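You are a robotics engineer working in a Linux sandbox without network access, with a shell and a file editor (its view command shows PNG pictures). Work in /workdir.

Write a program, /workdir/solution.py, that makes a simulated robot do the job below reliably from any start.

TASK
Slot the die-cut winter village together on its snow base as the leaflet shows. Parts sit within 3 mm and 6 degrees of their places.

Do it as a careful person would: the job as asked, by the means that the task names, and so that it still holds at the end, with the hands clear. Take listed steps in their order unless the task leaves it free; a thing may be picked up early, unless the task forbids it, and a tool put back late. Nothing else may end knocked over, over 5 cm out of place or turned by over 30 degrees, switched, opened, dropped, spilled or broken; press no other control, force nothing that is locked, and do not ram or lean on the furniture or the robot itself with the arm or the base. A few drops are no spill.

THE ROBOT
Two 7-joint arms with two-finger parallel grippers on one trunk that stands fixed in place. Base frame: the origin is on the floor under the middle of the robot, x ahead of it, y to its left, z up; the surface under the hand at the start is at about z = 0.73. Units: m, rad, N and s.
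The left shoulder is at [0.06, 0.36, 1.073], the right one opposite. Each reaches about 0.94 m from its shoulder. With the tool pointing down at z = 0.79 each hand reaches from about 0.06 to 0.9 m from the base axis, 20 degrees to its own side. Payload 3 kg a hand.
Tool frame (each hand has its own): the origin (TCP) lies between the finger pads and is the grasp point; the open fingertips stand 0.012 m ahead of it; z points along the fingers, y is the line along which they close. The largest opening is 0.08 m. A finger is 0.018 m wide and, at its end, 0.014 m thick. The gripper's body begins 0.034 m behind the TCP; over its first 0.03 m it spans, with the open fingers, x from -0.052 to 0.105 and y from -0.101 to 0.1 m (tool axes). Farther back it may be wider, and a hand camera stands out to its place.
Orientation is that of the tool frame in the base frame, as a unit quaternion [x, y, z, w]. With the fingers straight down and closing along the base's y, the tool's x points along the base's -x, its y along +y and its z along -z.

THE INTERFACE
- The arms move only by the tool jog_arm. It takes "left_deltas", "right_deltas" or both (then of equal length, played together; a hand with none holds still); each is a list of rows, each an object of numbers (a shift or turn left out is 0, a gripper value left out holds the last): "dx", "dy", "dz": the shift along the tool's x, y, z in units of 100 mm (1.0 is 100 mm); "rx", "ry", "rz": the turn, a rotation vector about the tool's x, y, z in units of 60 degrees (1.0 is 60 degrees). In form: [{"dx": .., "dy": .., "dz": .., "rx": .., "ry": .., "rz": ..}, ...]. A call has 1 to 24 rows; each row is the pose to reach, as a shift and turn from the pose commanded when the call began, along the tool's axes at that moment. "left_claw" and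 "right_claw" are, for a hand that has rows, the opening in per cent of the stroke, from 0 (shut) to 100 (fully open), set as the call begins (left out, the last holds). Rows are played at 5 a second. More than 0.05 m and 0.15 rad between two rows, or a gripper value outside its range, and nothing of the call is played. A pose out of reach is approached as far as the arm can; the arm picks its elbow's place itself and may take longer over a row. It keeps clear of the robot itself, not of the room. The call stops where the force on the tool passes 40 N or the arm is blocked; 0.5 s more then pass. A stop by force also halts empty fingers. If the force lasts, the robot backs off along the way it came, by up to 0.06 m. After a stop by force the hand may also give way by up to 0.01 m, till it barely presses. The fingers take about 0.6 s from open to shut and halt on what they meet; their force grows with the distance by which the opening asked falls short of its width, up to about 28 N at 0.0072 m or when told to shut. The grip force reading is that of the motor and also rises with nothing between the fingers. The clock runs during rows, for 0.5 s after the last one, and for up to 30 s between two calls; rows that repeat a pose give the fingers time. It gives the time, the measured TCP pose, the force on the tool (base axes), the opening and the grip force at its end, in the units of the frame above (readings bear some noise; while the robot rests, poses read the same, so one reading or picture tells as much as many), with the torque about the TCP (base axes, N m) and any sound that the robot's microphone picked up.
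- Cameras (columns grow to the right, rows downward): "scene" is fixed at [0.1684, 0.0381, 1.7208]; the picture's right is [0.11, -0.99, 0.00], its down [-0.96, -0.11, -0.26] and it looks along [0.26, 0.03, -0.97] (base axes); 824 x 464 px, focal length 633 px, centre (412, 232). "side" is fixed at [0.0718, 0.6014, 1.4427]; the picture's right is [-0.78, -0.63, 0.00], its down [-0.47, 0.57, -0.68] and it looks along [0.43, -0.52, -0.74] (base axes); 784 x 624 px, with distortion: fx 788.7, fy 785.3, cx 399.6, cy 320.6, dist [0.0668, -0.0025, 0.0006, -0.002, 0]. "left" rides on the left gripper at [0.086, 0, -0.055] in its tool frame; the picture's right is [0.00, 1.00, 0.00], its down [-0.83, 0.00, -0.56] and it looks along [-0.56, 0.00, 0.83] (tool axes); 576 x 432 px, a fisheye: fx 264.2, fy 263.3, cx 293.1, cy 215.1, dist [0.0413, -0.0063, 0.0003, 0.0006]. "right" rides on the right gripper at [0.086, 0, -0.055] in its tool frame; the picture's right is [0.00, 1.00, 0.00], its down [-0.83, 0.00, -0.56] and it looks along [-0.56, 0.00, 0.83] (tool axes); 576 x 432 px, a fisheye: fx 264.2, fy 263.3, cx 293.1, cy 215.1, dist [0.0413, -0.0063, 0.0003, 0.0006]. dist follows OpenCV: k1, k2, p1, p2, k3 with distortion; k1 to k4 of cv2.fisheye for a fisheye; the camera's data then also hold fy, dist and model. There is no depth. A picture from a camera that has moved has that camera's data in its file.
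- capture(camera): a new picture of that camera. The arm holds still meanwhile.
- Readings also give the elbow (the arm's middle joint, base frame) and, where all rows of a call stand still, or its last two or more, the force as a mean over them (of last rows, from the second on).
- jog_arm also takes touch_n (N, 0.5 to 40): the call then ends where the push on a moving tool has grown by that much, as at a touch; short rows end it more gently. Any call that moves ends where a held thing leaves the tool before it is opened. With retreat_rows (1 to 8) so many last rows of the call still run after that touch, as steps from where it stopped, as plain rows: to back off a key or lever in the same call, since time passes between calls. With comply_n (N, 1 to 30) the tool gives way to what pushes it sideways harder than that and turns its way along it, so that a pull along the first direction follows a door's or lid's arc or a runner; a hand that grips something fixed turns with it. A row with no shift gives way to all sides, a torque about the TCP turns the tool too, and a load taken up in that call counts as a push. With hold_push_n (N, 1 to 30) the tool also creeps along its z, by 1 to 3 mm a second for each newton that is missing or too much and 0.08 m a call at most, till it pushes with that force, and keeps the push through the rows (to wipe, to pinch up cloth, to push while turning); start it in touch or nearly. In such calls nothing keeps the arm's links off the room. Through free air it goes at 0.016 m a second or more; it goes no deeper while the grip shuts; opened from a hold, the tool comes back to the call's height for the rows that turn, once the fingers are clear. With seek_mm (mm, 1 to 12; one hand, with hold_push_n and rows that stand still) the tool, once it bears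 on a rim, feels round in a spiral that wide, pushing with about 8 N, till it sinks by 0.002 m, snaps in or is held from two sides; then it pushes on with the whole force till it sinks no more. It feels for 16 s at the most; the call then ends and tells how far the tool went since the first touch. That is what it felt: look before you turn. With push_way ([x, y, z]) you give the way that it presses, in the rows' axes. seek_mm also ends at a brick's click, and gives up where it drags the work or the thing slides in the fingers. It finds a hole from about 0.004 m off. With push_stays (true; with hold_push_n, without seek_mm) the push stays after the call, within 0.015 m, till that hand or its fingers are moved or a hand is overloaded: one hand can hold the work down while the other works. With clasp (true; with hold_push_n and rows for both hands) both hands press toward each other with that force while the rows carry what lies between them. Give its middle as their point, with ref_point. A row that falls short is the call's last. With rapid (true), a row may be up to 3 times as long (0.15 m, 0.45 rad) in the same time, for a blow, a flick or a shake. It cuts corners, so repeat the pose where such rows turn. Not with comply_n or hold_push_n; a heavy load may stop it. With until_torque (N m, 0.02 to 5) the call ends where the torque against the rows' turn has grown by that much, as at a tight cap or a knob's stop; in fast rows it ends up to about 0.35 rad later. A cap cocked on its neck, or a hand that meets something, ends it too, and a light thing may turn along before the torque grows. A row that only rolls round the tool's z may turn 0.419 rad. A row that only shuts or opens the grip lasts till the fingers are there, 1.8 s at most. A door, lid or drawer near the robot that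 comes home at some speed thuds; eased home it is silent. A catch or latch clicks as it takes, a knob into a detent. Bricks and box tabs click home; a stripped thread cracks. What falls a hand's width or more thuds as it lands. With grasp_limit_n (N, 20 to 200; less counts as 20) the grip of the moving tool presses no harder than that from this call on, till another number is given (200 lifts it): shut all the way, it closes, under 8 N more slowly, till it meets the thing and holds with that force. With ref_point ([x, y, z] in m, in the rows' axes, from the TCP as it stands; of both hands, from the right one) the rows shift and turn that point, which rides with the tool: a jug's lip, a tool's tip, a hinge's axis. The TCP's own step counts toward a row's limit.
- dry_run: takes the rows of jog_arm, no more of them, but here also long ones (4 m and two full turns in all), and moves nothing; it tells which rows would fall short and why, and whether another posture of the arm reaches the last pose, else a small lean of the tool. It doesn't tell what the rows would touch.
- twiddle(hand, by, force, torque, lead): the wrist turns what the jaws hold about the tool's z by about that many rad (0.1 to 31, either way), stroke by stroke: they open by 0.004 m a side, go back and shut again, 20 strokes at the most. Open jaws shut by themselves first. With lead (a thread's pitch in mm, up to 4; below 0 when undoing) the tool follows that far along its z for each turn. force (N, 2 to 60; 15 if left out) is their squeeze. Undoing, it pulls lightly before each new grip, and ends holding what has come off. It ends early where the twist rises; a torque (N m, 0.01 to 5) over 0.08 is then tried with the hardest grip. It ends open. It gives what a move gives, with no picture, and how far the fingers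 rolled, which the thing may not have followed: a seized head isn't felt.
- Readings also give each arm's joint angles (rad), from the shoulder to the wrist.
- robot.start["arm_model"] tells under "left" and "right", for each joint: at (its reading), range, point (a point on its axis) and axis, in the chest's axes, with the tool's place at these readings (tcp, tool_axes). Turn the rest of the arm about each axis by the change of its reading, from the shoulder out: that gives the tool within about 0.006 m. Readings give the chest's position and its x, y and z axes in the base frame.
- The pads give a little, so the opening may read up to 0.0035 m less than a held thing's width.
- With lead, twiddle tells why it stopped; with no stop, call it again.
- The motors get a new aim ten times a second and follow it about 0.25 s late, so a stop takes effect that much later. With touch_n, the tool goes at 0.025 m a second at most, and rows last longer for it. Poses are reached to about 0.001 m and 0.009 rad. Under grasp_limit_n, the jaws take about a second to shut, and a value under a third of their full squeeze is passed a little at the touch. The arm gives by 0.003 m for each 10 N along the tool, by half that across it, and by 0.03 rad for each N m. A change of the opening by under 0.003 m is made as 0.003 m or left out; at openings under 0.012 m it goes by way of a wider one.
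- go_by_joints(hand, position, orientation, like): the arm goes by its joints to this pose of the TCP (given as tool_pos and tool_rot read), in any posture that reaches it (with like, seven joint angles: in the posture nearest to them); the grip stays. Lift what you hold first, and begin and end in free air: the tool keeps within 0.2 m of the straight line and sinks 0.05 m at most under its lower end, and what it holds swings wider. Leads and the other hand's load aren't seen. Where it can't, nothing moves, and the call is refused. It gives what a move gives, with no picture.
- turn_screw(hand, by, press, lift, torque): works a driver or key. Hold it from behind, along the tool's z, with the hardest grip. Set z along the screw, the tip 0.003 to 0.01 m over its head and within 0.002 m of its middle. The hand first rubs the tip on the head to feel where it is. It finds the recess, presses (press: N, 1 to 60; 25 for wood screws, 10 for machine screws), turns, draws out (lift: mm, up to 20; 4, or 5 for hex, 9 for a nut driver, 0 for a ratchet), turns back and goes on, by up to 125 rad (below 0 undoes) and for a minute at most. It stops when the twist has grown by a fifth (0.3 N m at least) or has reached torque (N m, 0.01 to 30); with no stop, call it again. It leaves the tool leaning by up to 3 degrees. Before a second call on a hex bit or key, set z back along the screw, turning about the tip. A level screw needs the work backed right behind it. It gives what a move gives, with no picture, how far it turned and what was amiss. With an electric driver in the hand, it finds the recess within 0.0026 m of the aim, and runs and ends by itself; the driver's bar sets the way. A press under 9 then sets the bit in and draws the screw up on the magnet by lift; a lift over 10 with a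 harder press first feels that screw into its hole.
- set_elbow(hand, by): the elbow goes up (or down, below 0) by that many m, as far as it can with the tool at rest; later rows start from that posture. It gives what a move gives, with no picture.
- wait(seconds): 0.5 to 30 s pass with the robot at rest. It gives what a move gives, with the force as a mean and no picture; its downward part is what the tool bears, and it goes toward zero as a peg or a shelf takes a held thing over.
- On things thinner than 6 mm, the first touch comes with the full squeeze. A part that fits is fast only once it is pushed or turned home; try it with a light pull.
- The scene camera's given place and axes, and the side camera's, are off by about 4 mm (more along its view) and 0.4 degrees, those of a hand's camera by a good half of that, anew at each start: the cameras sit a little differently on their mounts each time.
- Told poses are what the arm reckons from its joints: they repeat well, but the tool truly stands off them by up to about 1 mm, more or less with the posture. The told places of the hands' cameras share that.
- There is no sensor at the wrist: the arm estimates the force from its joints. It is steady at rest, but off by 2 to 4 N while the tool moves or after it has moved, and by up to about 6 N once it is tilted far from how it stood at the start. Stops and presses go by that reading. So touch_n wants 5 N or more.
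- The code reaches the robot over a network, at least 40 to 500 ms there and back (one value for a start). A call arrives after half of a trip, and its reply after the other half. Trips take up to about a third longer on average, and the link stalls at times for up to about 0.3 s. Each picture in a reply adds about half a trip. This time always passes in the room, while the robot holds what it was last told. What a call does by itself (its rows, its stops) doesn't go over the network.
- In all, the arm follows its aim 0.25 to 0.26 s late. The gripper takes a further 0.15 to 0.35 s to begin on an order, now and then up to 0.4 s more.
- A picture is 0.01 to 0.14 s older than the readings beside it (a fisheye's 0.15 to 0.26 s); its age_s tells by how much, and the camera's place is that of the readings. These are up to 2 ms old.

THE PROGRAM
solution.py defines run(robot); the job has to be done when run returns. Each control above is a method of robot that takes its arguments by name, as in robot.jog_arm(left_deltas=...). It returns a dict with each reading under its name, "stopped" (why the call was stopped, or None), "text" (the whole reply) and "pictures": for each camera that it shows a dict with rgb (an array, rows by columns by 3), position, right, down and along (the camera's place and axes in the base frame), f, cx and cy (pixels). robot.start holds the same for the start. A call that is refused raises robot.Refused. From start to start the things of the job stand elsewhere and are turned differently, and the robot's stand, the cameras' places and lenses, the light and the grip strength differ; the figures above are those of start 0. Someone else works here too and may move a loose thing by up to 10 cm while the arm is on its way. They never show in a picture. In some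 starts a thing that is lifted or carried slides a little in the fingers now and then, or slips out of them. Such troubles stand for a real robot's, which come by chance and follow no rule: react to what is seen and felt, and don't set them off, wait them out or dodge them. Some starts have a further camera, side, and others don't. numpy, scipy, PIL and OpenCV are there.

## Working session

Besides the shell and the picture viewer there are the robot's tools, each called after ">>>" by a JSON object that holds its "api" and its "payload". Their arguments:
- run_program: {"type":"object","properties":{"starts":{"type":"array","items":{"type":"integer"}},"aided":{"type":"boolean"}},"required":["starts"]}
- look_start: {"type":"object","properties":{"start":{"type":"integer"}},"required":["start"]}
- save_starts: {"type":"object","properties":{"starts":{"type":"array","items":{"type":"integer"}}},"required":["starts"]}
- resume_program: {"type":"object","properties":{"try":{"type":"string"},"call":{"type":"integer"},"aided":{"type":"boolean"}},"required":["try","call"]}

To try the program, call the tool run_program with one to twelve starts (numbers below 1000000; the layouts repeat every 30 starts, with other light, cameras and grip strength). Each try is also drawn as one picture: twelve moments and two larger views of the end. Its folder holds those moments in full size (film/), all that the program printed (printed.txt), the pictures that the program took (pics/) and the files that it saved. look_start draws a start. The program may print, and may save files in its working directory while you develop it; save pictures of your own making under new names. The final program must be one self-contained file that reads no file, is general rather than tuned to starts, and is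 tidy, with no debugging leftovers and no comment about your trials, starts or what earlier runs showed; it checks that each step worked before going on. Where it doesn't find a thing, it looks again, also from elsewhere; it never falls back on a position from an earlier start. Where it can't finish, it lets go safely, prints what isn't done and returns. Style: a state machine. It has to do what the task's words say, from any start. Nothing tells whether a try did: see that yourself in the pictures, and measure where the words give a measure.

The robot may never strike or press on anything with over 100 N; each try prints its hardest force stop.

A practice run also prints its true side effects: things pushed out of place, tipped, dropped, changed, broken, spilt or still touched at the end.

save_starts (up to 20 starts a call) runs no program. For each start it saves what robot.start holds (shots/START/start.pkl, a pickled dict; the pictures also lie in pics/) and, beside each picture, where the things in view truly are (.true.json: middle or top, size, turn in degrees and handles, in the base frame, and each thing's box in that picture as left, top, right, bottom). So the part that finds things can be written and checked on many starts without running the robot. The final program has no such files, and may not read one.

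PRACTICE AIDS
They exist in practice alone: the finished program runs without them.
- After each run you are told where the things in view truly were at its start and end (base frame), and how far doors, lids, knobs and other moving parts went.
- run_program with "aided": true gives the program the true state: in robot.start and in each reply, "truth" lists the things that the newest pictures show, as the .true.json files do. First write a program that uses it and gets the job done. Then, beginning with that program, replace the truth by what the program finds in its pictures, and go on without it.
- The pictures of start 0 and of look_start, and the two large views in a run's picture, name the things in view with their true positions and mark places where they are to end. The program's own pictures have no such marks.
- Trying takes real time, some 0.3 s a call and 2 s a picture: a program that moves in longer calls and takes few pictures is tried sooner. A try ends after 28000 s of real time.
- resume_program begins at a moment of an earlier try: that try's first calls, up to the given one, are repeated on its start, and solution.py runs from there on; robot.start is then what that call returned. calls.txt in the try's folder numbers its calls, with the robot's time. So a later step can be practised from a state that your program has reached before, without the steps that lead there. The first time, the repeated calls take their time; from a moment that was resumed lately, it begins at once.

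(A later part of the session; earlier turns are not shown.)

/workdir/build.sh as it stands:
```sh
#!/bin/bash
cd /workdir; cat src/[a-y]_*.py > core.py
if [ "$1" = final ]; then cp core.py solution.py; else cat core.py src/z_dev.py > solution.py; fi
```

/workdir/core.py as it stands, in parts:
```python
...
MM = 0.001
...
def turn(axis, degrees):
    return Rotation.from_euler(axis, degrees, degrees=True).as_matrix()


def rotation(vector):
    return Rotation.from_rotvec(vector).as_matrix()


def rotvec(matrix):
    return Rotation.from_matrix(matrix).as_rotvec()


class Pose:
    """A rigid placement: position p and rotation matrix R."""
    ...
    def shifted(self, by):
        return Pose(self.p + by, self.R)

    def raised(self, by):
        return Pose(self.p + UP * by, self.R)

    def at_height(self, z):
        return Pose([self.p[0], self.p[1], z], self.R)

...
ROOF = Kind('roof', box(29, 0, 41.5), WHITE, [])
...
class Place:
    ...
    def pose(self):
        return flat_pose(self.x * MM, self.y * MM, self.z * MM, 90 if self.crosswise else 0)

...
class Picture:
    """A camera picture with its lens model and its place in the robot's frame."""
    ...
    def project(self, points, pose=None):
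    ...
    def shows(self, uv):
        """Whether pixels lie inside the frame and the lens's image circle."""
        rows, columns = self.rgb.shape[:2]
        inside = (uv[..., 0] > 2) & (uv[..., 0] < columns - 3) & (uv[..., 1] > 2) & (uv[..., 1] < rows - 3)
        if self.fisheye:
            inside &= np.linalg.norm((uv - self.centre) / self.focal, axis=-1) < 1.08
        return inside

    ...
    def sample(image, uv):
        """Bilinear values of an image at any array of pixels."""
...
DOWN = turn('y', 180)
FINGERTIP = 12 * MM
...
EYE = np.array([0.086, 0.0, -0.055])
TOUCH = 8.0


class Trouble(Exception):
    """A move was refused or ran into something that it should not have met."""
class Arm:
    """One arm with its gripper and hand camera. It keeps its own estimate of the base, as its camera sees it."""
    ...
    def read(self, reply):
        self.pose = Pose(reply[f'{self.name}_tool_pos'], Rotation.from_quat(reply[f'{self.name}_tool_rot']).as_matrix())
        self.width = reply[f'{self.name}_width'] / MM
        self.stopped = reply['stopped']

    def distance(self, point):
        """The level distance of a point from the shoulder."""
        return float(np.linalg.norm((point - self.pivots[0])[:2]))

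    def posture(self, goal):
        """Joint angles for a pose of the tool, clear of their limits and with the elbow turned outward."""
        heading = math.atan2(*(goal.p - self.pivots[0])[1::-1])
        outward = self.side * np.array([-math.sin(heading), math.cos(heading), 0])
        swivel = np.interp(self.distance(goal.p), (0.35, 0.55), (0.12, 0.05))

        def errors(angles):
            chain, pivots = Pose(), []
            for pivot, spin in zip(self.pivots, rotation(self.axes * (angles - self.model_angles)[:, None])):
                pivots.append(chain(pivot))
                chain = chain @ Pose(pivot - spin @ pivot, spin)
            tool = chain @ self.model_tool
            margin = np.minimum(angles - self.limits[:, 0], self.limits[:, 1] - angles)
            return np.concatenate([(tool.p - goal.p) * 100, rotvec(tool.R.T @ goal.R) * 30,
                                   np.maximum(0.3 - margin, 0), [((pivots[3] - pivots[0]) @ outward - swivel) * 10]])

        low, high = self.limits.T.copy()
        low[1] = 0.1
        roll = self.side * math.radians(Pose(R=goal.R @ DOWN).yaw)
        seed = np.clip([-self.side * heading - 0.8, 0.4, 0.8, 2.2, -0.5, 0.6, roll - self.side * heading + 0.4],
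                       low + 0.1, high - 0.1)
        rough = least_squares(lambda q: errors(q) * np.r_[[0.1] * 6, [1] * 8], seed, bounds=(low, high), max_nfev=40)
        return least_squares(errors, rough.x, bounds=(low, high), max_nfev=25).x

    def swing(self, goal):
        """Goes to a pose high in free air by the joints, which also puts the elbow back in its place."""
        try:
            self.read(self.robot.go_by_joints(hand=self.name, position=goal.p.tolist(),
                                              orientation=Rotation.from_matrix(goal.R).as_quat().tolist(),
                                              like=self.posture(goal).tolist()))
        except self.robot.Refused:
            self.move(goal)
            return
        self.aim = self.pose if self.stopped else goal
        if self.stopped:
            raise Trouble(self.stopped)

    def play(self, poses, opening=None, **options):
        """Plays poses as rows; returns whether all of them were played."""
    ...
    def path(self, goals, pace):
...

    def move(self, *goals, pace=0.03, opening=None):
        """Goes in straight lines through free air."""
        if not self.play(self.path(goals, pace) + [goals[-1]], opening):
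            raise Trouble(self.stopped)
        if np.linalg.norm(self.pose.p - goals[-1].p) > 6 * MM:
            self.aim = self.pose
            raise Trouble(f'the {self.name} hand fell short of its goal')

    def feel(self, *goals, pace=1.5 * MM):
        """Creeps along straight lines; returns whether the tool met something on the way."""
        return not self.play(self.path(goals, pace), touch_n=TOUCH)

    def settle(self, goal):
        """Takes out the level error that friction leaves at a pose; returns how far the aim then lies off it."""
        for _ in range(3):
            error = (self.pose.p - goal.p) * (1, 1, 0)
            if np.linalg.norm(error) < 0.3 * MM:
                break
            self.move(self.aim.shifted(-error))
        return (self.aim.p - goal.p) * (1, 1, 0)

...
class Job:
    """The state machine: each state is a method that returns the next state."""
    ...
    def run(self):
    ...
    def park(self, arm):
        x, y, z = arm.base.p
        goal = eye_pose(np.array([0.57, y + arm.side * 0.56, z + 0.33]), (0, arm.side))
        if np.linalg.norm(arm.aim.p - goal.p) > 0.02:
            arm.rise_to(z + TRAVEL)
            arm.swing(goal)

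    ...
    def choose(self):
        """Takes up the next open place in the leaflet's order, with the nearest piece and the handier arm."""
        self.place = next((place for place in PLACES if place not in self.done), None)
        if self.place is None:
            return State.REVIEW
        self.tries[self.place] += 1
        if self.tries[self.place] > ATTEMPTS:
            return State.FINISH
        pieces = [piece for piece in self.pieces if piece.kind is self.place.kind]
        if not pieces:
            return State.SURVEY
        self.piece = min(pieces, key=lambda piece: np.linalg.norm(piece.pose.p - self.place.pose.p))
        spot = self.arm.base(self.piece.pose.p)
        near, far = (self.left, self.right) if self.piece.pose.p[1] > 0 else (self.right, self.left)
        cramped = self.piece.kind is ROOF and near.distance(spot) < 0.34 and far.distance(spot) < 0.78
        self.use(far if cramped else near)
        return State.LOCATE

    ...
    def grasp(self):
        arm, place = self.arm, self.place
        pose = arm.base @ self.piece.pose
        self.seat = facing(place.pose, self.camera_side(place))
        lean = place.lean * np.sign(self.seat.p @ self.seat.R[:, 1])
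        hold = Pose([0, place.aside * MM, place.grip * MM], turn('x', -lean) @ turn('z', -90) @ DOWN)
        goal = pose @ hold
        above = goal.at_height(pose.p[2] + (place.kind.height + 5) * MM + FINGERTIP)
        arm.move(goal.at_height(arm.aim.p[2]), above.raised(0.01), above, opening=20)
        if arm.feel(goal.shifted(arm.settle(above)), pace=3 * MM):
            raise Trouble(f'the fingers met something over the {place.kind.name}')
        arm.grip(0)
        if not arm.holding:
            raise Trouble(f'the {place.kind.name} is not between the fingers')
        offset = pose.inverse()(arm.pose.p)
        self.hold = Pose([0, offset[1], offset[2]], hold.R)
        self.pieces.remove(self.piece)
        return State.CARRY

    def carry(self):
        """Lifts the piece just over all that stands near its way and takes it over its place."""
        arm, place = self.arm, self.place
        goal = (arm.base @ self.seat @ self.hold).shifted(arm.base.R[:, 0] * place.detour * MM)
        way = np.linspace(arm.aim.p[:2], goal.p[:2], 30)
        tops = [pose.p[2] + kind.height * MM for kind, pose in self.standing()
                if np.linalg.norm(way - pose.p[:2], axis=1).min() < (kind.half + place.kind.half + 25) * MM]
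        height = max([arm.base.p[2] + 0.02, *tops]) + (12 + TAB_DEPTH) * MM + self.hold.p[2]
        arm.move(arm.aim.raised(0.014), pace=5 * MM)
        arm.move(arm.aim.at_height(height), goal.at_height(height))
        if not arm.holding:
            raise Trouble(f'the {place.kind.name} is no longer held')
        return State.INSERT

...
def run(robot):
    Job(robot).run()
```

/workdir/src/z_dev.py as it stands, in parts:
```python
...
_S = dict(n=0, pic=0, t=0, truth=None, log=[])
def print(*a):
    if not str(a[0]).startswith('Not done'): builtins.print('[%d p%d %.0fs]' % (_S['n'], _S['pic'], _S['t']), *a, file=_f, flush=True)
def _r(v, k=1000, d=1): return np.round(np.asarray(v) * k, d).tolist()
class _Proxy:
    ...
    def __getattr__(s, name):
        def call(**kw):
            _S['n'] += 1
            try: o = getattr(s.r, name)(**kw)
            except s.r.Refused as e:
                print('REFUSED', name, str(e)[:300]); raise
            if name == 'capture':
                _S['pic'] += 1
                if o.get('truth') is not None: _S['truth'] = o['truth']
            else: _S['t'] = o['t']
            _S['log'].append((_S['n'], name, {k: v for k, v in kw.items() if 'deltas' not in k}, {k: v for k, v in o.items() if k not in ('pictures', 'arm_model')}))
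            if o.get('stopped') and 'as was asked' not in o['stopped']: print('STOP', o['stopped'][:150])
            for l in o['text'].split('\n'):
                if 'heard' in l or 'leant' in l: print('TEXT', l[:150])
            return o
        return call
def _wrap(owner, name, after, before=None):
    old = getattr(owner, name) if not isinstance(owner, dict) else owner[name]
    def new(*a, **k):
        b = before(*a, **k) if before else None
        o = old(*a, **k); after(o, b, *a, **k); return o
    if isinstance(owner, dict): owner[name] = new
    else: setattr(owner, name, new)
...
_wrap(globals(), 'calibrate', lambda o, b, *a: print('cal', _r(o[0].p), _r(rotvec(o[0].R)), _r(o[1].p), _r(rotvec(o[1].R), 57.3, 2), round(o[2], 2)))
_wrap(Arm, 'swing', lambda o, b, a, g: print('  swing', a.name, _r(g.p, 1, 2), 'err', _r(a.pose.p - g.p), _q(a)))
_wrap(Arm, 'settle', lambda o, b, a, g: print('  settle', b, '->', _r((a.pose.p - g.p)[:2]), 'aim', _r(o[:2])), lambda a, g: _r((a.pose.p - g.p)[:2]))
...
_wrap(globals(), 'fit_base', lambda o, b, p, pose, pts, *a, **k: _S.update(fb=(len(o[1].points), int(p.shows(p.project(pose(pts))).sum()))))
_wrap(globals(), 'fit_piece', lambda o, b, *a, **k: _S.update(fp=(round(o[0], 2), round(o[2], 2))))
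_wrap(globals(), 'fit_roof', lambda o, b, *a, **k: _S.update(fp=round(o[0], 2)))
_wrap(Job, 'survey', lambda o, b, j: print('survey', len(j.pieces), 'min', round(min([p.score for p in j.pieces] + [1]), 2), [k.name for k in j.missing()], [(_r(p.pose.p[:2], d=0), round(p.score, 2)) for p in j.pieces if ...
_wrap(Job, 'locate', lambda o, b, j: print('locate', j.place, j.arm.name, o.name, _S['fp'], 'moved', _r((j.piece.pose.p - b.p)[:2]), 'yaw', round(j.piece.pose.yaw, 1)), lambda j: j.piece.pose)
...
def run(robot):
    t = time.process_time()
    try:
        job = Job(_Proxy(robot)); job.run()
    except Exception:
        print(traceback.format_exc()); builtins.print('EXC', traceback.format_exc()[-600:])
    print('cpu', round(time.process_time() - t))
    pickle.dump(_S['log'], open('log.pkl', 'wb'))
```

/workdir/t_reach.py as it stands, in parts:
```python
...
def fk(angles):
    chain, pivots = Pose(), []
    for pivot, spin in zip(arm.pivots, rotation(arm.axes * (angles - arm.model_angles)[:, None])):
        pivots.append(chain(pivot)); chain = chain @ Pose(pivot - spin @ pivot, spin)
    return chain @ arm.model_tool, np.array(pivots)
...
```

>>> {"api": "run_program", "payload": {"starts": [5], "aided": true}}

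```text
start 5: the program ran to its end; ended at 78 s after 29 calls; force stops 0; side effects: none; picture: runs/012_start5/film.png
truly, at the start (base frame, m): night sky backdrop middle [0.56, 0.367, 0.798], turned -90.0 degrees; red cottage side middle [0.35, 0.41, 0.768], turned -90.0 degrees; red cottage gable middle [0.42, 0.324, 0.78], turned -90.0 degrees; red cottage side middle [0.35, -0.222, 0.768], turned -90.0 degrees; red cottage gable middle [0.56, -0.2, 0.78], turned -90.0 degrees; blue cottage side middle [0.35, 0.324, 0.768], turned -90.0 degrees; blue cottage gable middle [0.49, 0.41, 0.78], turned -90.0 degrees; blue cottage side middle [0.35, -0.092, 0.768], turned -90.0 degrees; blue cottage gable middle [0.42, -0.114, 0.78], turned -90.0 degrees; green forked fir half middle [0.42, 0.41, 0.78], turned -90.0 degrees; teal starred fir half middle [0.49, 0.324, 0.786], turned -90.0 degrees; green forked fir half middle [0.49, -0.114, 0.78], turned -90.0 degrees; teal starred fir half middle [0.56, -0.114, 0.786], turned -90.0 degrees; green forked fir half middle [0.42, -0.2, 0.78], turned -90.0 degrees; teal starred fir half middle [0.49, -0.2, 0.786], turned -90.0 degrees; board snowman middle [0.35, -0.157, 0.776], turned -90.0 degrees
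truly, at the end (base frame, m): night sky backdrop middle [0.56, 0.367, 0.798], turned -90.0 degrees; red cottage side middle [0.35, 0.41, 0.768], turned -90.0 degrees; red cottage gable middle [0.42, 0.324, 0.78], turned -90.0 degrees; red cottage side middle [0.35, -0.222, 0.768], turned -90.0 degrees; red cottage gable middle [0.56, -0.2, 0.78], turned -90.0 degrees; blue cottage side middle [0.35, 0.324, 0.768], turned -90.0 degrees; blue cottage gable middle [0.49, 0.41, 0.78], turned -90.0 degrees; blue cottage side middle [0.35, -0.092, 0.768], turned -90.0 degrees; blue cottage gable middle [0.42, -0.114, 0.78], turned -90.0 degrees; green forked fir half middle [0.42, 0.41, 0.78], turned -90.0 degrees; teal starred fir half middle [0.49, 0.324, 0.786], turned -90.0 degrees; green forked fir half middle [0.49, -0.114, 0.78], turned -90.0 degrees; teal starred fir half middle [0.56, -0.114, 0.786], turned -90.0 degrees; green forked fir half middle [0.42, -0.2, 0.78], turned -90.0 degrees; teal starred fir half middle [0.49, -0.2, 0.786], turned -90.0 degrees; board snowman middle [0.35, -0.157, 0.776], turned -90.0 degrees
84, 1.06, -0.99] [0.02, 0.57, 1.32] 13 False
l over [-0.5, 0.0, -0.2] [-2.44, 1.09, 2.14, 2.9, -0.91, 1.22, -1.08] [-0.09, 0.58, 1.26] 14 False
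l above [-0.2, 0.4, 0.4] [-1.9, 0.02, 1.64, 3.03, -0.19, 0.11, -1.64] [0.14, 0.39, 1.39] 17 False
l grasp [-0.6, 0.0, -0.1] [-2.76, -0.16, 2.79, 2.95, 0.87, 0.07, -2.39] [0.19, 0.34, 1.37] 20 False
l lift [0.2, -0.4, 0.0] [-1.22, -0.88, 1.34, 2.95, 1.2, 0.94, -2.56] [0.05, 0.11, 1.29] 23 False
l base [0.8, 0.1, -0.2] [-1.17, -1.13, 1.6, 2.34, 1.26, 1.25, -0.31] [0.02, 0.06, 1.2] 27 False
l seat [-0.0, -0.2, -0.1] [-1.28, -1.22, 1.87, 2.31, 1.49, 1.12, -0.38] [0.05, 0.05, 1.16] 29 False
l up [-0.6, 0.1, 0.1] [-1.12, -1.11, 1.43, 2.31, 1.14, 1.36, -0.27] [0.01, 0.07, 1.22] 31 False
l swing [-0.4, 0.0, -0.3] [-2.38, 0.56, 2.28, 2.74, -0.55, 0.87, -1.21] [0.01, 0.49, 1.37] 34 False
l elbow [-0.4, 0.0, -0.5] [-1.93, 1.14, 1.9, 2.66, -1.08, 1.33, -0.83] [0.03, 0.64, 1.23] 36 False
l over [0.3, 0.3, 0.0] [-2.29, 1.31, 2.03, 2.88, -1.07, 1.44, -0.96] [-0.08, 0.63, 1.19] 38 False
l above [-0.1, -0.4, 0.2] [-1.78, 0.05, 1.47, 3.02, -0.37, 0.13, -1.52] [0.13, 0.4, 1.39] 41 False
l grasp [0.3, 0.3, 0.0] [-2.79, -0.15, 2.81, 2.95, 0.81, 0.07, -2.35] [0.19, 0.34, 1.37] 44 False
l lift [-0.0, -0.3, 0.2] [-2.57, 0.53, 2.12, 2.99, -0.84, 0.62, -1.21] [-0.01, 0.49, 1.37] 46 False
l base [-0.5, -0.2, -0.1] [-1.92, -0.13, 2.43, 2.45, 0.15, 0.6, 0.39] [0.15, 0.28, 1.38] 50 False
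l seat [-0.3, 0.4, -0.2] [-1.96, -0.49, 2.55, 2.39, 0.69, 0.43, 0.0] [0.18, 0.18, 1.32] 52 False
l up [0.1, -0.1, -0.1] [-1.57, 0.1, 2.07, 2.41, -0.12, 0.78, 0.58] [0.13, 0.35, 1.39] 54 False
l swing [0.2, 0.0, -0.1] [-2.38, 0.56, 2.28, 2.74, -0.56, 0.87, -1.21] [0.01, 0.49, 1.37] 57 False
l elbow [0.5, 0.1, -0.4] [-1.85, 1.37, 1.88, 2.65, -1.21, 1.53, -0.74] [0.05, 0.68, 1.16] 59 False
l over [0.3, -0.2, -0.3] [-2.22, 1.45, 1.99, 2.86, -1.14, 1.57, -0.9] [-0.07, 0.65, 1.14] 60 False
l above [0.1, 0.0, 0.3] [-1.82, 0.02, 1.56, 3.03, -0.22, 0.11, -1.62] [0.14, 0.39, 1.39] 64 False
l grasp [-0.2, -0.4, -0.3] [-2.73, -0.16, 2.77, 2.94, 0.87, 0.08, -2.4] [0.19, 0.34, 1.37] 67 False
l lift [-0.3, -0.7, 0.2] [-1.22, -0.89, 1.34, 2.95, 1.2, 0.95, -2.56] [0.06, 0.11, 1.29] 70 False
l base [-0.1, -0.2, -0.5] [-1.17, -1.15, 1.6, 2.34, 1.27, 1.26, -0.32] [0.02, 0.06, 1.2] 74 False
l seat [-0.0, 0.0, -0.1] [-1.28, -1.23, 1.87, 2.31, 1.5, 1.13, -0.38] [0.05, 0.04, 1.16] 76 False
l up [-0.1, 0.3, 0.1] [-1.12, -1.12, 1.43, 2.31, 1.14, 1.36, -0.28] [0.01, 0.07, 1.22] 78 False
```

```bash
cd /workdir; head -n 6 runs/012_start5/printed.txt | cut -c1-1100
```

```text
l park [-0.3, -0.3, 0.3] [-1.57, 0.16, 1.2, 2.09, -0.18, 1.01, -1.85] [0.14, 0.44, 1.38] 4 False
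stopped (right hand): the arm was blocked; the commanded pose is now the measured one [-1.89  0.22  1.91  2.25 -0.25  0.99 -1.4 ] ['t: 8.7', 'right_tool_pos: [0.571, -0.3534, 1.0264]', 'right_tool_rot: [-0.68, 0.733, 0.005, -0.01]', 'right_wrist_force: [0.0, -4.0, -2.6]', 'right_moment: [0.35, -0.11, 0.06]', 'right_width: 0.08', 'right_gripper_force: 0.0', 'right_joint angles: [-1.796, 0.18, 1.841, 2.236, -0.213, 0.986, -1.323]', 'right_elbow: [0.1299, -0.412, 1.3879]', 'the right forearm leant on something, up to 32 N', 'chest position: [0.0001, 0.0001, 1.073]', 'chest axes: [[1.0, 0.0, 0.0], [0.0, 1.0, -0.0002], [0.0, 0.0002, 1.0]]', 'hardest press of base, trunk or arm so far: 32 N', 'stops so far: 1']
r park [1.0, 15.6, -8.6] [-1.8, 0.18, 1.84, 2.24, -0.21, 0.99, -1.32] [0.13, -0.41, 1.39] 9 True
l swing [0.2, 0.0, -0.3] [-2.38, 0.56, 2.28, 2.74, -0.56, 0.87, -1.21] [0.01, 0.49, 1.37] 11 False
l elbow [0.2, 0.2, 0.6] [-2.11, 0.81, 2.02, 2.7, -0.84, 1.06, -0.99] [0.02, 0.57, 1.32] 13 False
l over [-0.5, 0.0, -0.2] [-2.44, 1.09, 2.14, 2.9, -0.91, 1.22, -1.08] [-0.09, 0.58, 1.26] 14 False
```

```bash
cd /workdir; ls runs/012_start5/film | head -20; ls shots/5/pics; python - <<'E'
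import cv2,numpy as np,glob
fs=sorted(glob.glob('runs/012_start5/film/*.png'))
a=cv2.imread(fs[3]); print(a.shape)
ims=[cv2.imread(f) for f in ['shots/5/pics/000_scene.png','shots/5/pics/000_right.png']]+[a]
H=480
ims=[cv2.resize(i,(int(i.shape[1]*H/i.shape[0]),H)) for i in ims]
top=np.hstack(ims[:2]);bot=np.zeros_like(top);bot[:,:ims[2].shape[1]]=ims[2]
import os
if os.path.exists('shots/5/pics/000_side.png'):
    s=cv2.imread('shots/5/pics/000_side.png');s=cv2.resize(s,(int(s.shape[1]*H/s.shape[0]),H));bot[:,-s.shape[1]:]=s
cv2.imwrite('v/a.png',np.vstack([top,bot]))
E
```

```text
00_0s.png
01_9s.png
02_14s.png
03_27s.png
04_34s.png
05_41s.png
06_46s.png
07_52s.png
08_57s.png
09_70s.png
10_75s.png
11_78s.png
000_left.json
000_left.png
000_left.true.json
000_right.json
000_right.png
000_right.true.json
000_scene.json
000_scene.png
000_scene.true.json
000_side.json
000_side.png
000_side.true.json
(400, 640, 3)
```

View /workdir/v/a.png

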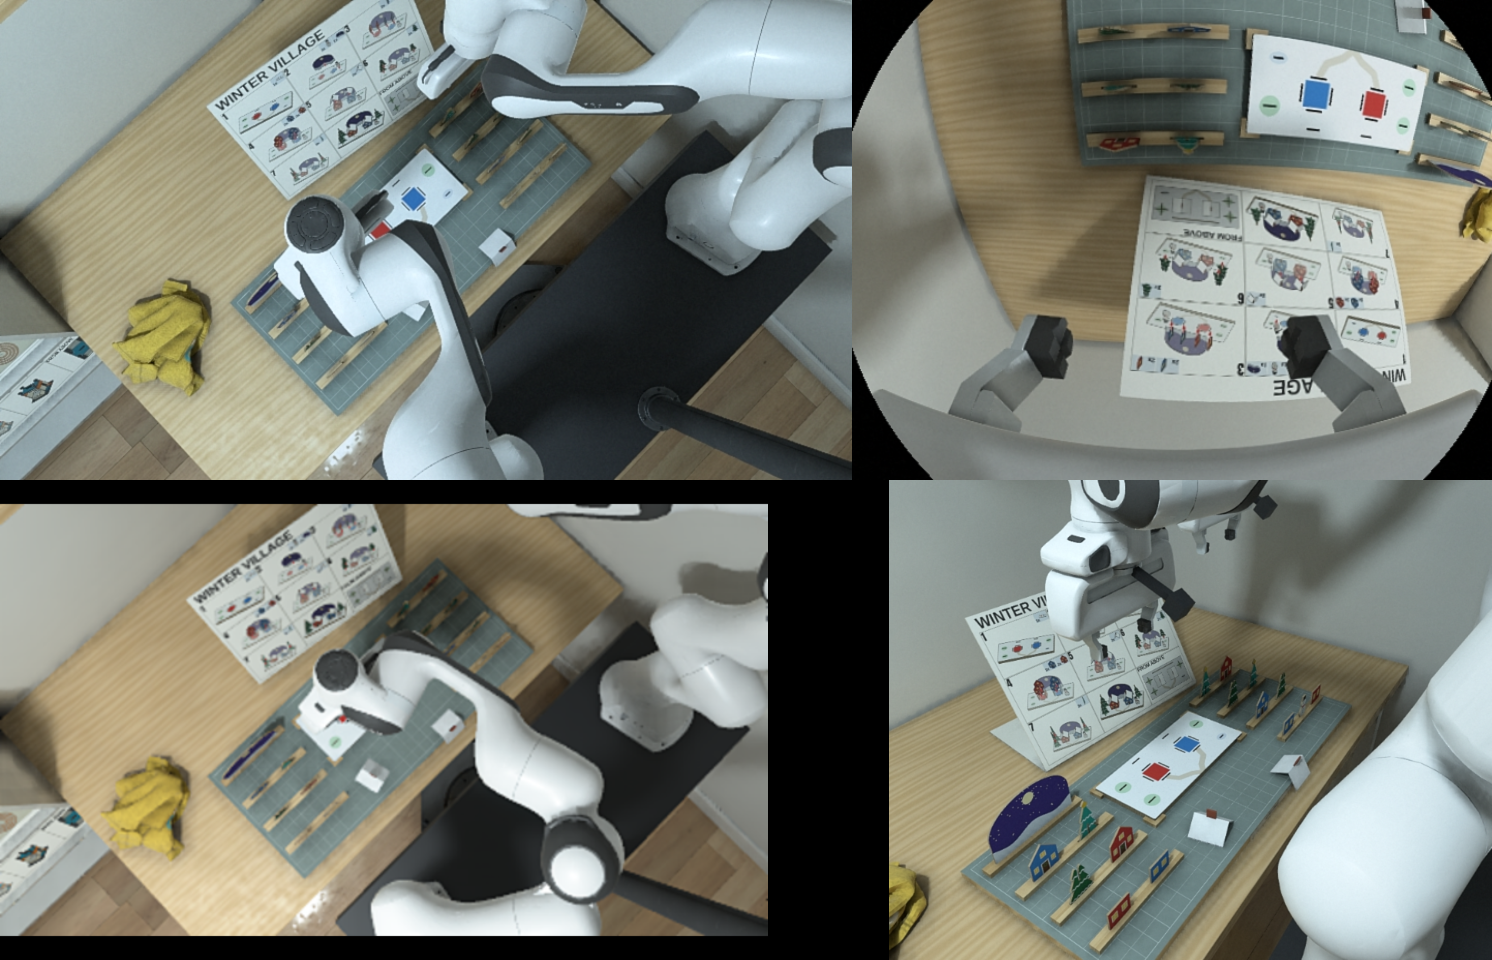

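```bash
cd /workdir; cat > t_wall.py <<'E'
from core import *
import json,glob
def load(s,c):
    f=f'shots/{s}/pics/000_{c}.png';d=json.load(open(f[:-4]+'.json'));d['rgb']=cv2.imread(f)[...,::-1];return Picture(d)
B={5:(.485,.105),2:(.585,.005),7:(.635,-.095),18:(.485,-.045),27:(.585,.105),16:(.535,-.095)}
rows=[]
for z in (.745,0.0):
  ims=[]
  for s,(bx,by) in B.items():
    p=load(s,'scene')
    xs=np.arange(.5,-1.1,-.005);ys=np.arange(.2,-1.0,-.005)
    g=np.stack(np.meshgrid(xs,ys,[0.],indexing='ij'),-1)[:,:,0]+[bx,by,z]
    uv=p.project(g);im=(p.sample(p.rgb,uv)*p.shows(uv)[...,None]).astype(np.uint8)[...,::-1].copy()
    for y in (-.5,-.6,-.7): cv2.line(im,(int((.2-y)/.005),0),(int((.2-y)/.005),400),(0,0,255) if y==-.6 else (255,0,0),1)
    cv2.putText(im,str(s),(5,20),0,.7,(0,255,255),2);ims.append(im)
  rows.append(np.hstack(ims))
cv2.imwrite('v/a.png',np.vstack(rows))
E
python t_wall.py
```

```text
(no output)
```

View /workdir/v/a.png

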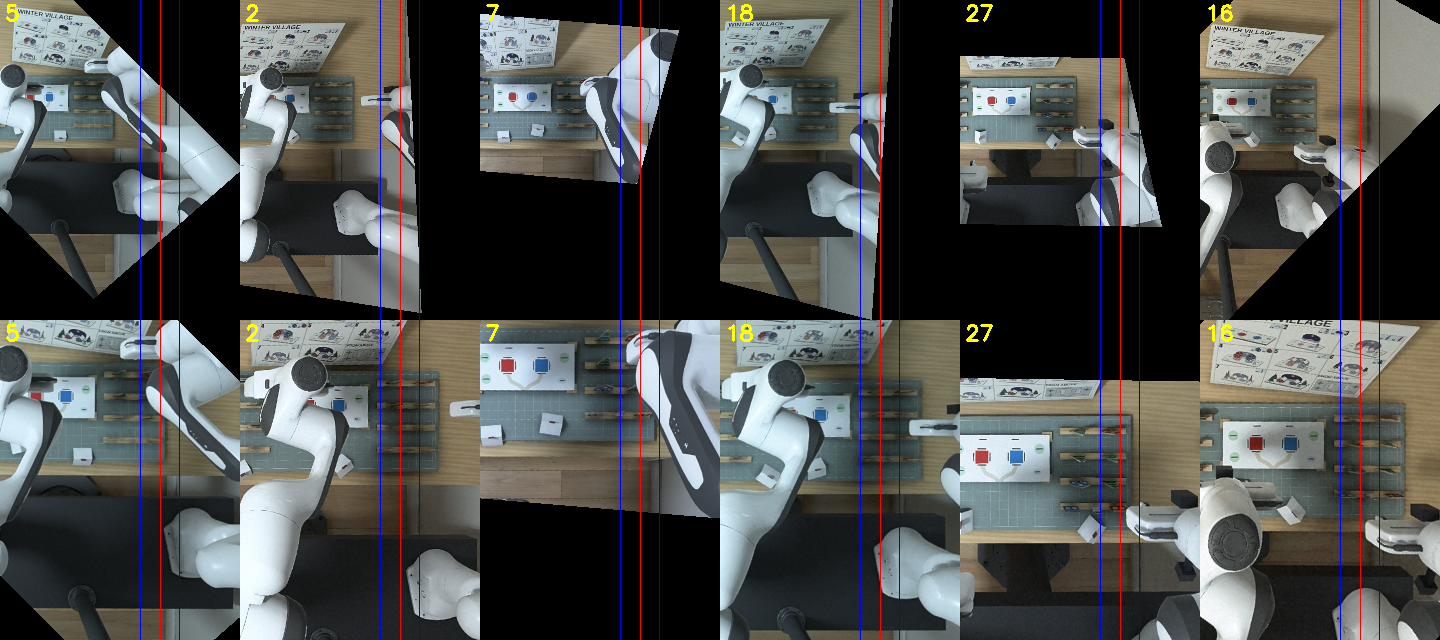

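```bash
cd /workdir
python - <<'E'
import pickle,re
L=pickle.load(open('runs/010_start4/log.pkl','rb'))
for n,name,kw,o in L:
    if n in (100,101,103,124,126,127,129) and name!='capture':
        print(n,[l[:260] for l in o['text'].split('\n') if not re.match(r'(left_|right_|chest|t:|truth)',l)],[k for k in o if not re.match('left_|right_|chest',k)])
E
```

```text
100 ['left hand out of reach, approached as far as the arm can: row 8 (row 8: joint 4 at its end (1 is at the shoulder); short by 0.005 m and 0.0 rad)', "left joints allow a turn about the tool's z of: [0.873, -3.316]"] ['stopped', 'text', 't', 'left hand out of reach, approached as far as the arm can', "left joints allow a turn about the tool's z of", 'truth']
101 ["left joints allow a turn about the tool's z of: [1.571, -4.363]"] ['stopped', 'text', 't', "left joints allow a turn about the tool's z of", 'truth']
103 ["left joints allow a turn about the tool's z of: [0.349, -3.316]"] ['stopped', 'text', 't', "left joints allow a turn about the tool's z of", 'truth']
124 ["right joints allow a turn about the tool's z of: [4.363, -1.396]"] ['stopped', 'text', 't', "right joints allow a turn about the tool's z of", 'truth']
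126 ["right joints allow a turn about the tool's z of: [3.316, -0.524]"] ['stopped', 'text', 't', "right joints allow a turn about the tool's z of", 'truth']
127 ['right hand out of reach, approached as far as the arm can: row 1 (row 1: joint 4 at its end (1 is at the shoulder); short by 0.026 m and 0.0 rad)', "right joints allow a turn about the tool's z of: [3.316, -0.524]"] ['stopped', 'text', 't', 'right hand out of reach, approached as far as the arm can', "right joints allow a turn about the tool's z of", 'truth']
129 ['right hand out of reach, approached as far as the arm can: row 1 (row 1: joint 4 at its end (1 is at the shoulder); short by 0.027 m and 0.0 rad)', "right joints allow a turn about the tool's z of: [3.491, -0.698]"] ['stopped', 'text', 't', 'right hand out of reach, approached as far as the arm can', "right joints allow a turn about the tool's z of", 'truth']
```

```bash
cd /workdir; cat > t_r2.py <<'E'
from t_reach import *
for q4 in (3.03,3.0,2.95):
    t,P=fk(np.array([0,0,0,q4,0,1,0.]));d=np.linalg.norm(P[4]-P[0])
    print(q4,round(d,4),[(z,round(.088+math.sqrt(max(d*d-(z+.207-1.073)**2,0)),3)) for z in (.76,.786,.8,.81,.83,.866,.9,.95,1.0)])
E
python t_r2.py
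```

```text
[[-2.86, 2.86], [-1.73, 1.73], [-2.86, 2.86], [0.1, 3.04], [-2.86, 2.86], [-0.58, 3.12], [-3.65, 2.08]]
3.03 0.2148 [(0.76, 0.275), (0.786, 0.287), (0.8, 0.292), (0.81, 0.295), (0.83, 0.3), (0.866, 0.303), (0.9, 0.3), (0.95, 0.286), (1.0, 0.256)]
3.0 0.2246 [(0.76, 0.286), (0.786, 0.298), (0.8, 0.303), (0.81, 0.306), (0.83, 0.31), (0.866, 0.313), (0.9, 0.31), (0.95, 0.296), (1.0, 0.268)]
2.95 0.2409 [(0.76, 0.304), (0.786, 0.315), (0.8, 0.32), (0.81, 0.322), (0.83, 0.326), (0.866, 0.329), (0.9, 0.327), (0.95, 0.314), (1.0, 0.288)]
```

```bash
cd /workdir; python - <<'E'
import pickle,numpy as np
r=pickle.load(open('roofs.pkl','rb'));print(type(r), str(r)[:400])
E
grep -n "roofs.pkl" *.py | head
```

```text
<class 'tuple'> (array([[ 6.84650242e-01,  9.82772751e-01,  4.90036005e-02,
        -1.88294655e+02, -5.64313318e+01,  6.40472629e-01],
       [ 7.28714883e-01,  8.87558490e-01,  1.21212997e-01,
        -2.05005785e+02,  2.56620801e+02,  1.37921099e+00],
       [ 6.84319854e-01,  9.83338562e-01,  4.82727558e-02,
        -1.88110855e+02, -5.66265999e+01,  3.89507880e-01],
       [ 9.60153103e-01,  9.88054951e-01, 
t_roof2.py:18:T=np.array(T);F=np.array(F);pickle.dump((T,F),open('roofs.pkl','wb'))
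```

```bash
cd /workdir; cat > t_roofs30.py <<'E'
from core import *
import json,glob,os
def load(s,c):
    f=f'shots/{s}/pics/000_{c}.png'
    if not os.path.exists(f): return None
    d=json.load(open(f[:-4]+'.json'));d['rgb']=cv2.imread(f)[...,::-1];return Picture(d)
def basexy(s):
    for f in glob.glob(f'shots/{s}/pics/*.true.json'):
        b=[x for x in json.load(open(f))['things'] if 'backdrop' in x['name']]
        if b: return b[0]['centre'][0]-.075,b[0]['centre'][1]-.262
ims=[]
for s in range(30):
    bx,by=basexy(s);row=[]
    for c in ('scene','side'):
        p=load(s,c)
        xs=np.arange(-.09,-.28,-.003);ys=np.arange(.45,-.45,-.003)
        g=np.stack(np.meshgrid(xs,ys,[0.],indexing='ij'),-1)[:,:,0]+[bx,by,.765]
        if p is None: p=load(s,'left')
        uv=p.project(g);im=(p.sample(p.rgb,uv)*p.shows(uv)[...,None]).astype(np.uint8)[...,::-1].copy()
        for sy in (.36,-.36):
            d=np.hypot(g[...,0]-.06,g[...,1]-sy)
            im[np.abs(d-.305)<.0015]=(0,0,255);im[np.abs(d-.77)<.0015]=(255,0,0)
        row.append(im)
    im=np.vstack(row);cv2.putText(im,str(s),(3,15),0,.55,(0,255,255),2);im[-2:]=255;im[:,-2:]=255;ims.append(im)
cv2.imwrite('v/a.png',np.vstack([np.hstack(ims[k:k+5]) for k in range(0,30,5)]))
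E
python t_roofs30.py
```

```text
(no output)
```

View /workdir/v/a.png

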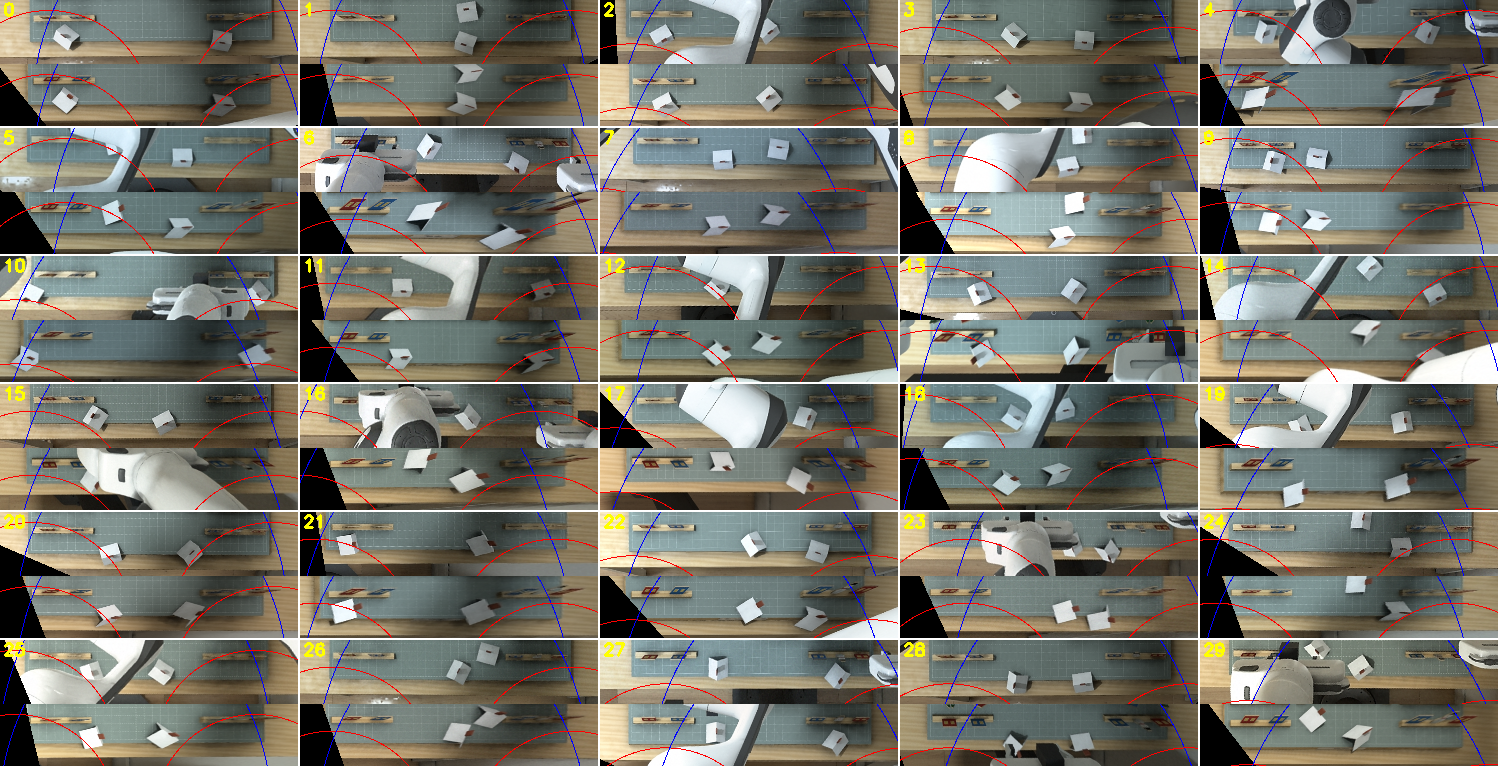

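```bash
cd /workdir; ls runs; grep -l "leant" runs/*/* 2>/dev/null | head; for f in $(grep -l "leant" runs/00*/*.txt 2>/dev/null | head -4); do echo $f; grep -n -B1 -A0 "leant" $f | cut -c1-420 | head -6; done
```

```text
003_start0
004_start0
004_start3
005_start0
006_start0
007_start1
007_start10
007_start16
007_start18
007_start2
007_start27
007_start29
007_start4
007_start5
007_start7
008_start2
008_start4
009_start2
009_start4
010_start2
010_start4
011_start5
012_start5
runs/007_start27/out.txt
runs/007_start5/out.txt
runs/008_start2/solution.py
runs/008_start4/solution.py
runs/009_start2/solution.py
runs/009_start4/solution.py
runs/010_start2/solution.py
runs/010_start4/solution.py
runs/011_start5/solution.py
runs/012_start5/printed.txt
runs/007_start27/out.txt
3-l cmd [450. 410. 800.] err [-0.3 -1.1  2.8] [ 4. -1. -3.] F [-1.9, 1.1, 1.1] w 0.0195 0.1 None 206.0 ['stops so far: 1, the hardest at 40 N']
4:r cmd [ 450. -420. 1050.] err [  -0.8  225.4 -112.5] [   11.    -4. -1344.] F [-0.1, 0.6, 2.1] w 0.0203 0.1 stopped in row 4 (right hand): the arm was blocked (forearm on something outside); the commanded pose is now the measured one 533.7 ['the right forearm leant on something, up to 40 N', 'stops so far: 2, the hardest at 40 N', 'stopped in row 4 (right hand): the arm was blocked (forearm on something outside); t
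runs/007_start5/out.txt
1:r cmd [ 350. -157.  900.] err [-0.3 -0.8 -7.6] [  4.   7. 367.] F [-0.5, -1.5, -0.6] w 0.0205 0.1 stopped in row 12 (right hand): the arm was blocked (forearm on something outside); the commanded pose is now the measured one 558.9 ['the right forearm leant on something, up to 56 N', 'hardest press of base, trunk or arm so far: 54 N', 'stops so far: 1', 'stopped in row 12 (right hand): the arm was blocked (forearm o
--
5-r cmd [ 350. -157.  821.] err [ -0.5  -1.6 -10.4] [  0.   9. 348.] F [-1.7, 0.7, -19.1] w 0.0067 37.9 None 565.8 ['hardest press of base, trunk or arm so far: 54 N', 'stops so far: 1']
6:r cmd [ 350. -157.  911.] err [ -2.8   1.1 -22.1] [  1.  21. 324.] F [0.8, 6.3, -21.5] w 0.0057 38.0 stopped in row 4 (right hand): the arm was blocked (forearm on something outside); the commanded pose is now the measured one 568.0 ['the right forearm leant on something, up to 62 N', 'hardest press of base, trunk or arm so far: 54 N', 'stops so far: 2', 'stopped in row 4 (right hand): the arm was blocked (forearm 
7:r cmd [470.  50. 912.] err [ 56.1 -48.4 -26.5] [  0.  20. 325.] F [-0.7, 0.6, -1.9] w 0.0023 37.7 None 570.9 ['the right forearm leant on something, up to 16 N', 'heard: thud', 'hardest press of base, trunk or arm so far: 54 N', 'stops so far: 2']
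```

```bash
cd /workdir; python - <<'E'
p='src/g_arm.py'; s=open(p).read()
a=s.index('    def posture(self'); b=s.index('    def swing(self')
s=s[:a]+'''    def reachable(self, pose):
        """The pose, moved away from the shoulder where the elbow could not fold far enough for it."""
        x, y, z = pose([0, 0, -WRIST]) - self.pivots[0]
        least = WRIST_OFFSET + math.sqrt(max(FOLDED ** 2 - z ** 2, 0))
        return pose.shifted(np.array([x, y, 0]) * max(least / math.hypot(x, y) - 1, 0))

    def posture(self, goal):
        """Joint angles for a pose of the tool with the arm in an upright plane, which keeps the elbow off the walls."""
        def errors(angles):
            chain = Pose()
            for pivot, spin in zip(self.pivots, rotation(self.axes * (angles - self.model_angles)[:, None])):
                chain = chain @ Pose(pivot - spin @ pivot, spin)
            tool = chain @ self.model_tool
            return np.concatenate([(tool.p - goal.p) * 10, rotvec(tool.R.T @ goal.R) * 3, angles[2:3]])

        heading = math.atan2(*(goal.p - self.pivots[0])[1::-1])
        roll = math.radians(Pose(R=goal.R @ DOWN).yaw)
        low, high = self.limits.T
        seed = np.clip([-self.side * heading, 0, 0, 2.2, 0, 0.9, self.side * (roll - heading)], low + 0.1, high - 0.1)
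        return least_squares(errors, seed, bounds=(low, high), max_nfev=40).x

'''+s[b:]
s=s.replace('''TOUCH = 8.0
''','''WRIST, WRIST_OFFSET, FOLDED = 0.207, 0.088, 0.222     # wrist over the TCP, off its axis, and nearest to the shoulder
TOUCH = 8.0
''')
s=s.replace('''        self.stopped = reply['stopped']
''','''        self.stopped = reply['stopped']
        self.fell_short = 'out of reach' in reply['text']
''')
s=s.replace('''            if self.stopped:
                self.aim = self.pose
                return False
''','''            if self.stopped or self.fell_short:
                self.aim = self.pose
                return False
''')
a=s.index('    def move(self'); b=s.index('    def settle(self')
s=s[:a]+'''    def move(self, *goals, pace=0.03, opening=None):
        """Goes in straight lines through free air."""
        poses = [self.reachable(pose) for pose in self.path(goals, pace)]
        self.play(poses + poses[-1:], opening)
        if self.stopped or np.linalg.norm(self.pose.p - poses[-1].p) > 6 * MM:
            raise Trouble(self.stopped or f'the {self.name} hand fell short of its goal')

    def feel(self, *goals, pace=1.5 * MM):
        """Creeps along straight lines; returns whether the tool met something on the way."""
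        self.play(self.path(goals, pace), touch_n=TOUCH)
        return bool(self.stopped)

'''+s[b:]
open(p,'w').write(s)

p='src/h_job.py'; s=open(p).read()
s=s.replace('''        above = goal.at_height(pose.p[2] + (place.kind.height + 5) * MM + FINGERTIP)
        arm.move(goal.at_height(arm.aim.p[2]), above.raised(0.01), above, opening=20)
''','''        above = arm.reachable(goal.at_height(pose.p[2] + (place.kind.height + 5) * MM + FINGERTIP))
        opening = 20 + 2 * np.linalg.norm((above.p - goal.p)[:2]) / MM
        arm.move(above.at_height(arm.aim.p[2]), above.raised(0.01), above, opening=opening)
''')
s=s.replace("        arm.move(arm.aim.raised(0.014), pace=5 * MM)\n","        arm.play(arm.path([arm.aim.raised(0.012)], pace=4 * MM))\n")
s=s.replace("cramped = self.piece.kind is ROOF and near.distance(spot) < 0.34 and far.distance(spot) < 0.78","cramped = self.piece.kind is ROOF and near.distance(spot) < 0.33 and far.distance(spot) < 0.79")
s=s.replace("np.array([0.57, y + arm.side * 0.56, z + 0.33])","np.array([0.57, y + arm.side * 0.54, z + 0.42])")
open(p,'w').write(s)

p='src/z_dev.py'; s=open(p).read()
s=s.replace("""                if 'heard' in l or 'leant' in l: print('TEXT', l[:150])
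""","""                if 'heard' in l or 'leant' in l or 'out of reach' in l: print('TEXT', l[:190])
            if 'right_elbow' in o and _S.get('job') and _S['job'].right.base is not None and o['right_elbow'][1] - _S['job'].right.base.p[1] < -0.475: print('ELBOW', _r(o['right_elbow'][1] - _S['job'].right.base.p[1]), o['right_tool_pos'], o['right_joint angles'])
""")
s=s.replace("job = Job(_Proxy(robot)); job.run()","job = _S['job'] = Job(_Proxy(robot)); job.run()")
s=s.replace("_wrap(Arm, 'swing', lambda o, b, a, g: print(","_wrap(Arm, 'swing', lambda o, b, a, g: np.linalg.norm(a.pose.p - g.p) > .002 and print(")
s=s.replace("(round(o[0], 2), round(o[2], 2))","(round(o[0], 2), round(float(o[2]), 2))").replace("round(p.score, 2)) for","round(float(p.score), 2)) for").replace("fp=round(o[0], 2)","fp=round(float(o[0]), 2)")
open(p,'w').write(s)
E
./build.sh; cat > t_post.py <<'E'
from core import *
import pickle
class R: start=pickle.load(open('shots/4/start.pkl','rb'))
print('text' in R.start)
for n in ('left','right'):
    a=Arm(R,n);print(a.limits[6],a.model_angles,a.model_tool.p)
    for x,y,z,yaw in [(.57,.47,1.12,90),(.43,.27,.97,90),(.5,0,.97,0),(.28,-.27,.95,-60),(.28,-.27,.95,150),(.3,.1,.95,-80),(.3,.1,.95,170),(.35,.36,.97,90)]:
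        g=Pose([x,y*a.side,z],turn('z',-a.side*yaw)@DOWN);q=a.posture(g)
        chain=Pose()
        for pivot, spin in zip(a.pivots, rotation(a.axes * (q - a.model_angles)[:, None])): chain = chain @ Pose(pivot - spin @ pivot, spin)
        t=chain@a.model_tool
        print(n,x,y,yaw,np.round(q,2),np.round((t.p-g.p)*1000,1),np.round(rotvec(t.R.T@g.R),3))
E
python t_post.py
```

```text
True
[-3.64774  2.07694] [ 5.70720e-01  8.90000e-03  7.40000e-02  2.21046e+00 -8.70000e-04
  9.22760e-01  6.43850e-01] [0.4829 0.042  1.0151]
left 0.57 0.47 90 [-0.21 -0.11 -0.    2.07 -0.    1.18 -1.78] [-0. -0. -0.] [ 0. -0.  0.]
left 0.43 0.27 90 [ 0.24 -0.35  0.    2.73 -0.    0.76 -1.33] [ 0. -0.  0.] [-0. -0.  0.]
left 0.5 0 0 [ 0.69  0.18 -0.    2.11 -0.    0.85  0.69] [-0.  0. -0.] [-0.  0. -0.]
left 0.28 -0.27 -60 [ 1.39  0.49 -0.2   1.72  0.19  0.94  2.08] [ 8.1  2.9 -2.5] [ 0.03  -0.052 -0.064]
left 0.28 -0.27 150 [ 1.23  0.48 -0.    1.71 -0.    0.95 -1.38] [-0.  0. -0.] [0. 0. 0.]
left 0.3 0.1 -80 [ 0.7  -0.4   0.1   2.84  0.12  0.7   2.08] [ 4.2  5.1 -0.3] [ 0.018 -0.033 -0.026]
left 0.3 0.1 170 [ 0.82 -0.4   0.    2.83 -0.    0.7  -2.14] [ 0. -0.  0.] [-0.  0. -0.]
left 0.35 0.36 90 [-0.   -0.7   0.    2.99 -0.    0.85 -1.57] [0. 0. 0.] [-0.  0. -0.]
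[-3.64774  2.07694] [ 0.03019 -0.55501  0.0192   2.60333  0.01152  1.09362  0.04171] [ 0.43   -0.3412  1.0749]
right 0.57 0.47 90 [-0.21 -0.11  0.    2.07 -0.    1.18 -1.78] [-0.  0. -0.] [-0. -0. -0.]
right 0.43 0.27 90 [ 0.24 -0.35 -0.    2.73 -0.    0.76 -1.33] [0. 0. 0.] [ 0. -0. -0.]
right 0.5 0 0 [ 0.69  0.18  0.    2.11 -0.    0.85  0.69] [-0. -0. -0.] [0. 0. 0.]
right 0.28 -0.27 -60 [ 1.39  0.49 -0.2   1.72  0.19  0.94  2.08] [ 8.1 -2.9 -2.5] [-0.03  -0.052  0.064]
right 0.28 -0.27 150 [ 1.23  0.48  0.    1.71 -0.    0.95 -1.38] [-0. -0. -0.] [-0.  0.  0.]
right 0.3 0.1 -80 [ 0.7  -0.4   0.1   2.84  0.12  0.7   2.08] [ 4.3 -5.1 -0.3] [-0.018 -0.034  0.026]
right 0.3 0.1 170 [ 0.83 -0.39 -0.    2.83 -0.    0.7  -2.14] [0. 0. 0.] [ 0.  0. -0.]
right 0.35 0.36 90 [ 0.   -0.7  -0.    2.99 -0.    0.85 -1.57] [0. 0. 0.] [ 0. -0.  0.]
```

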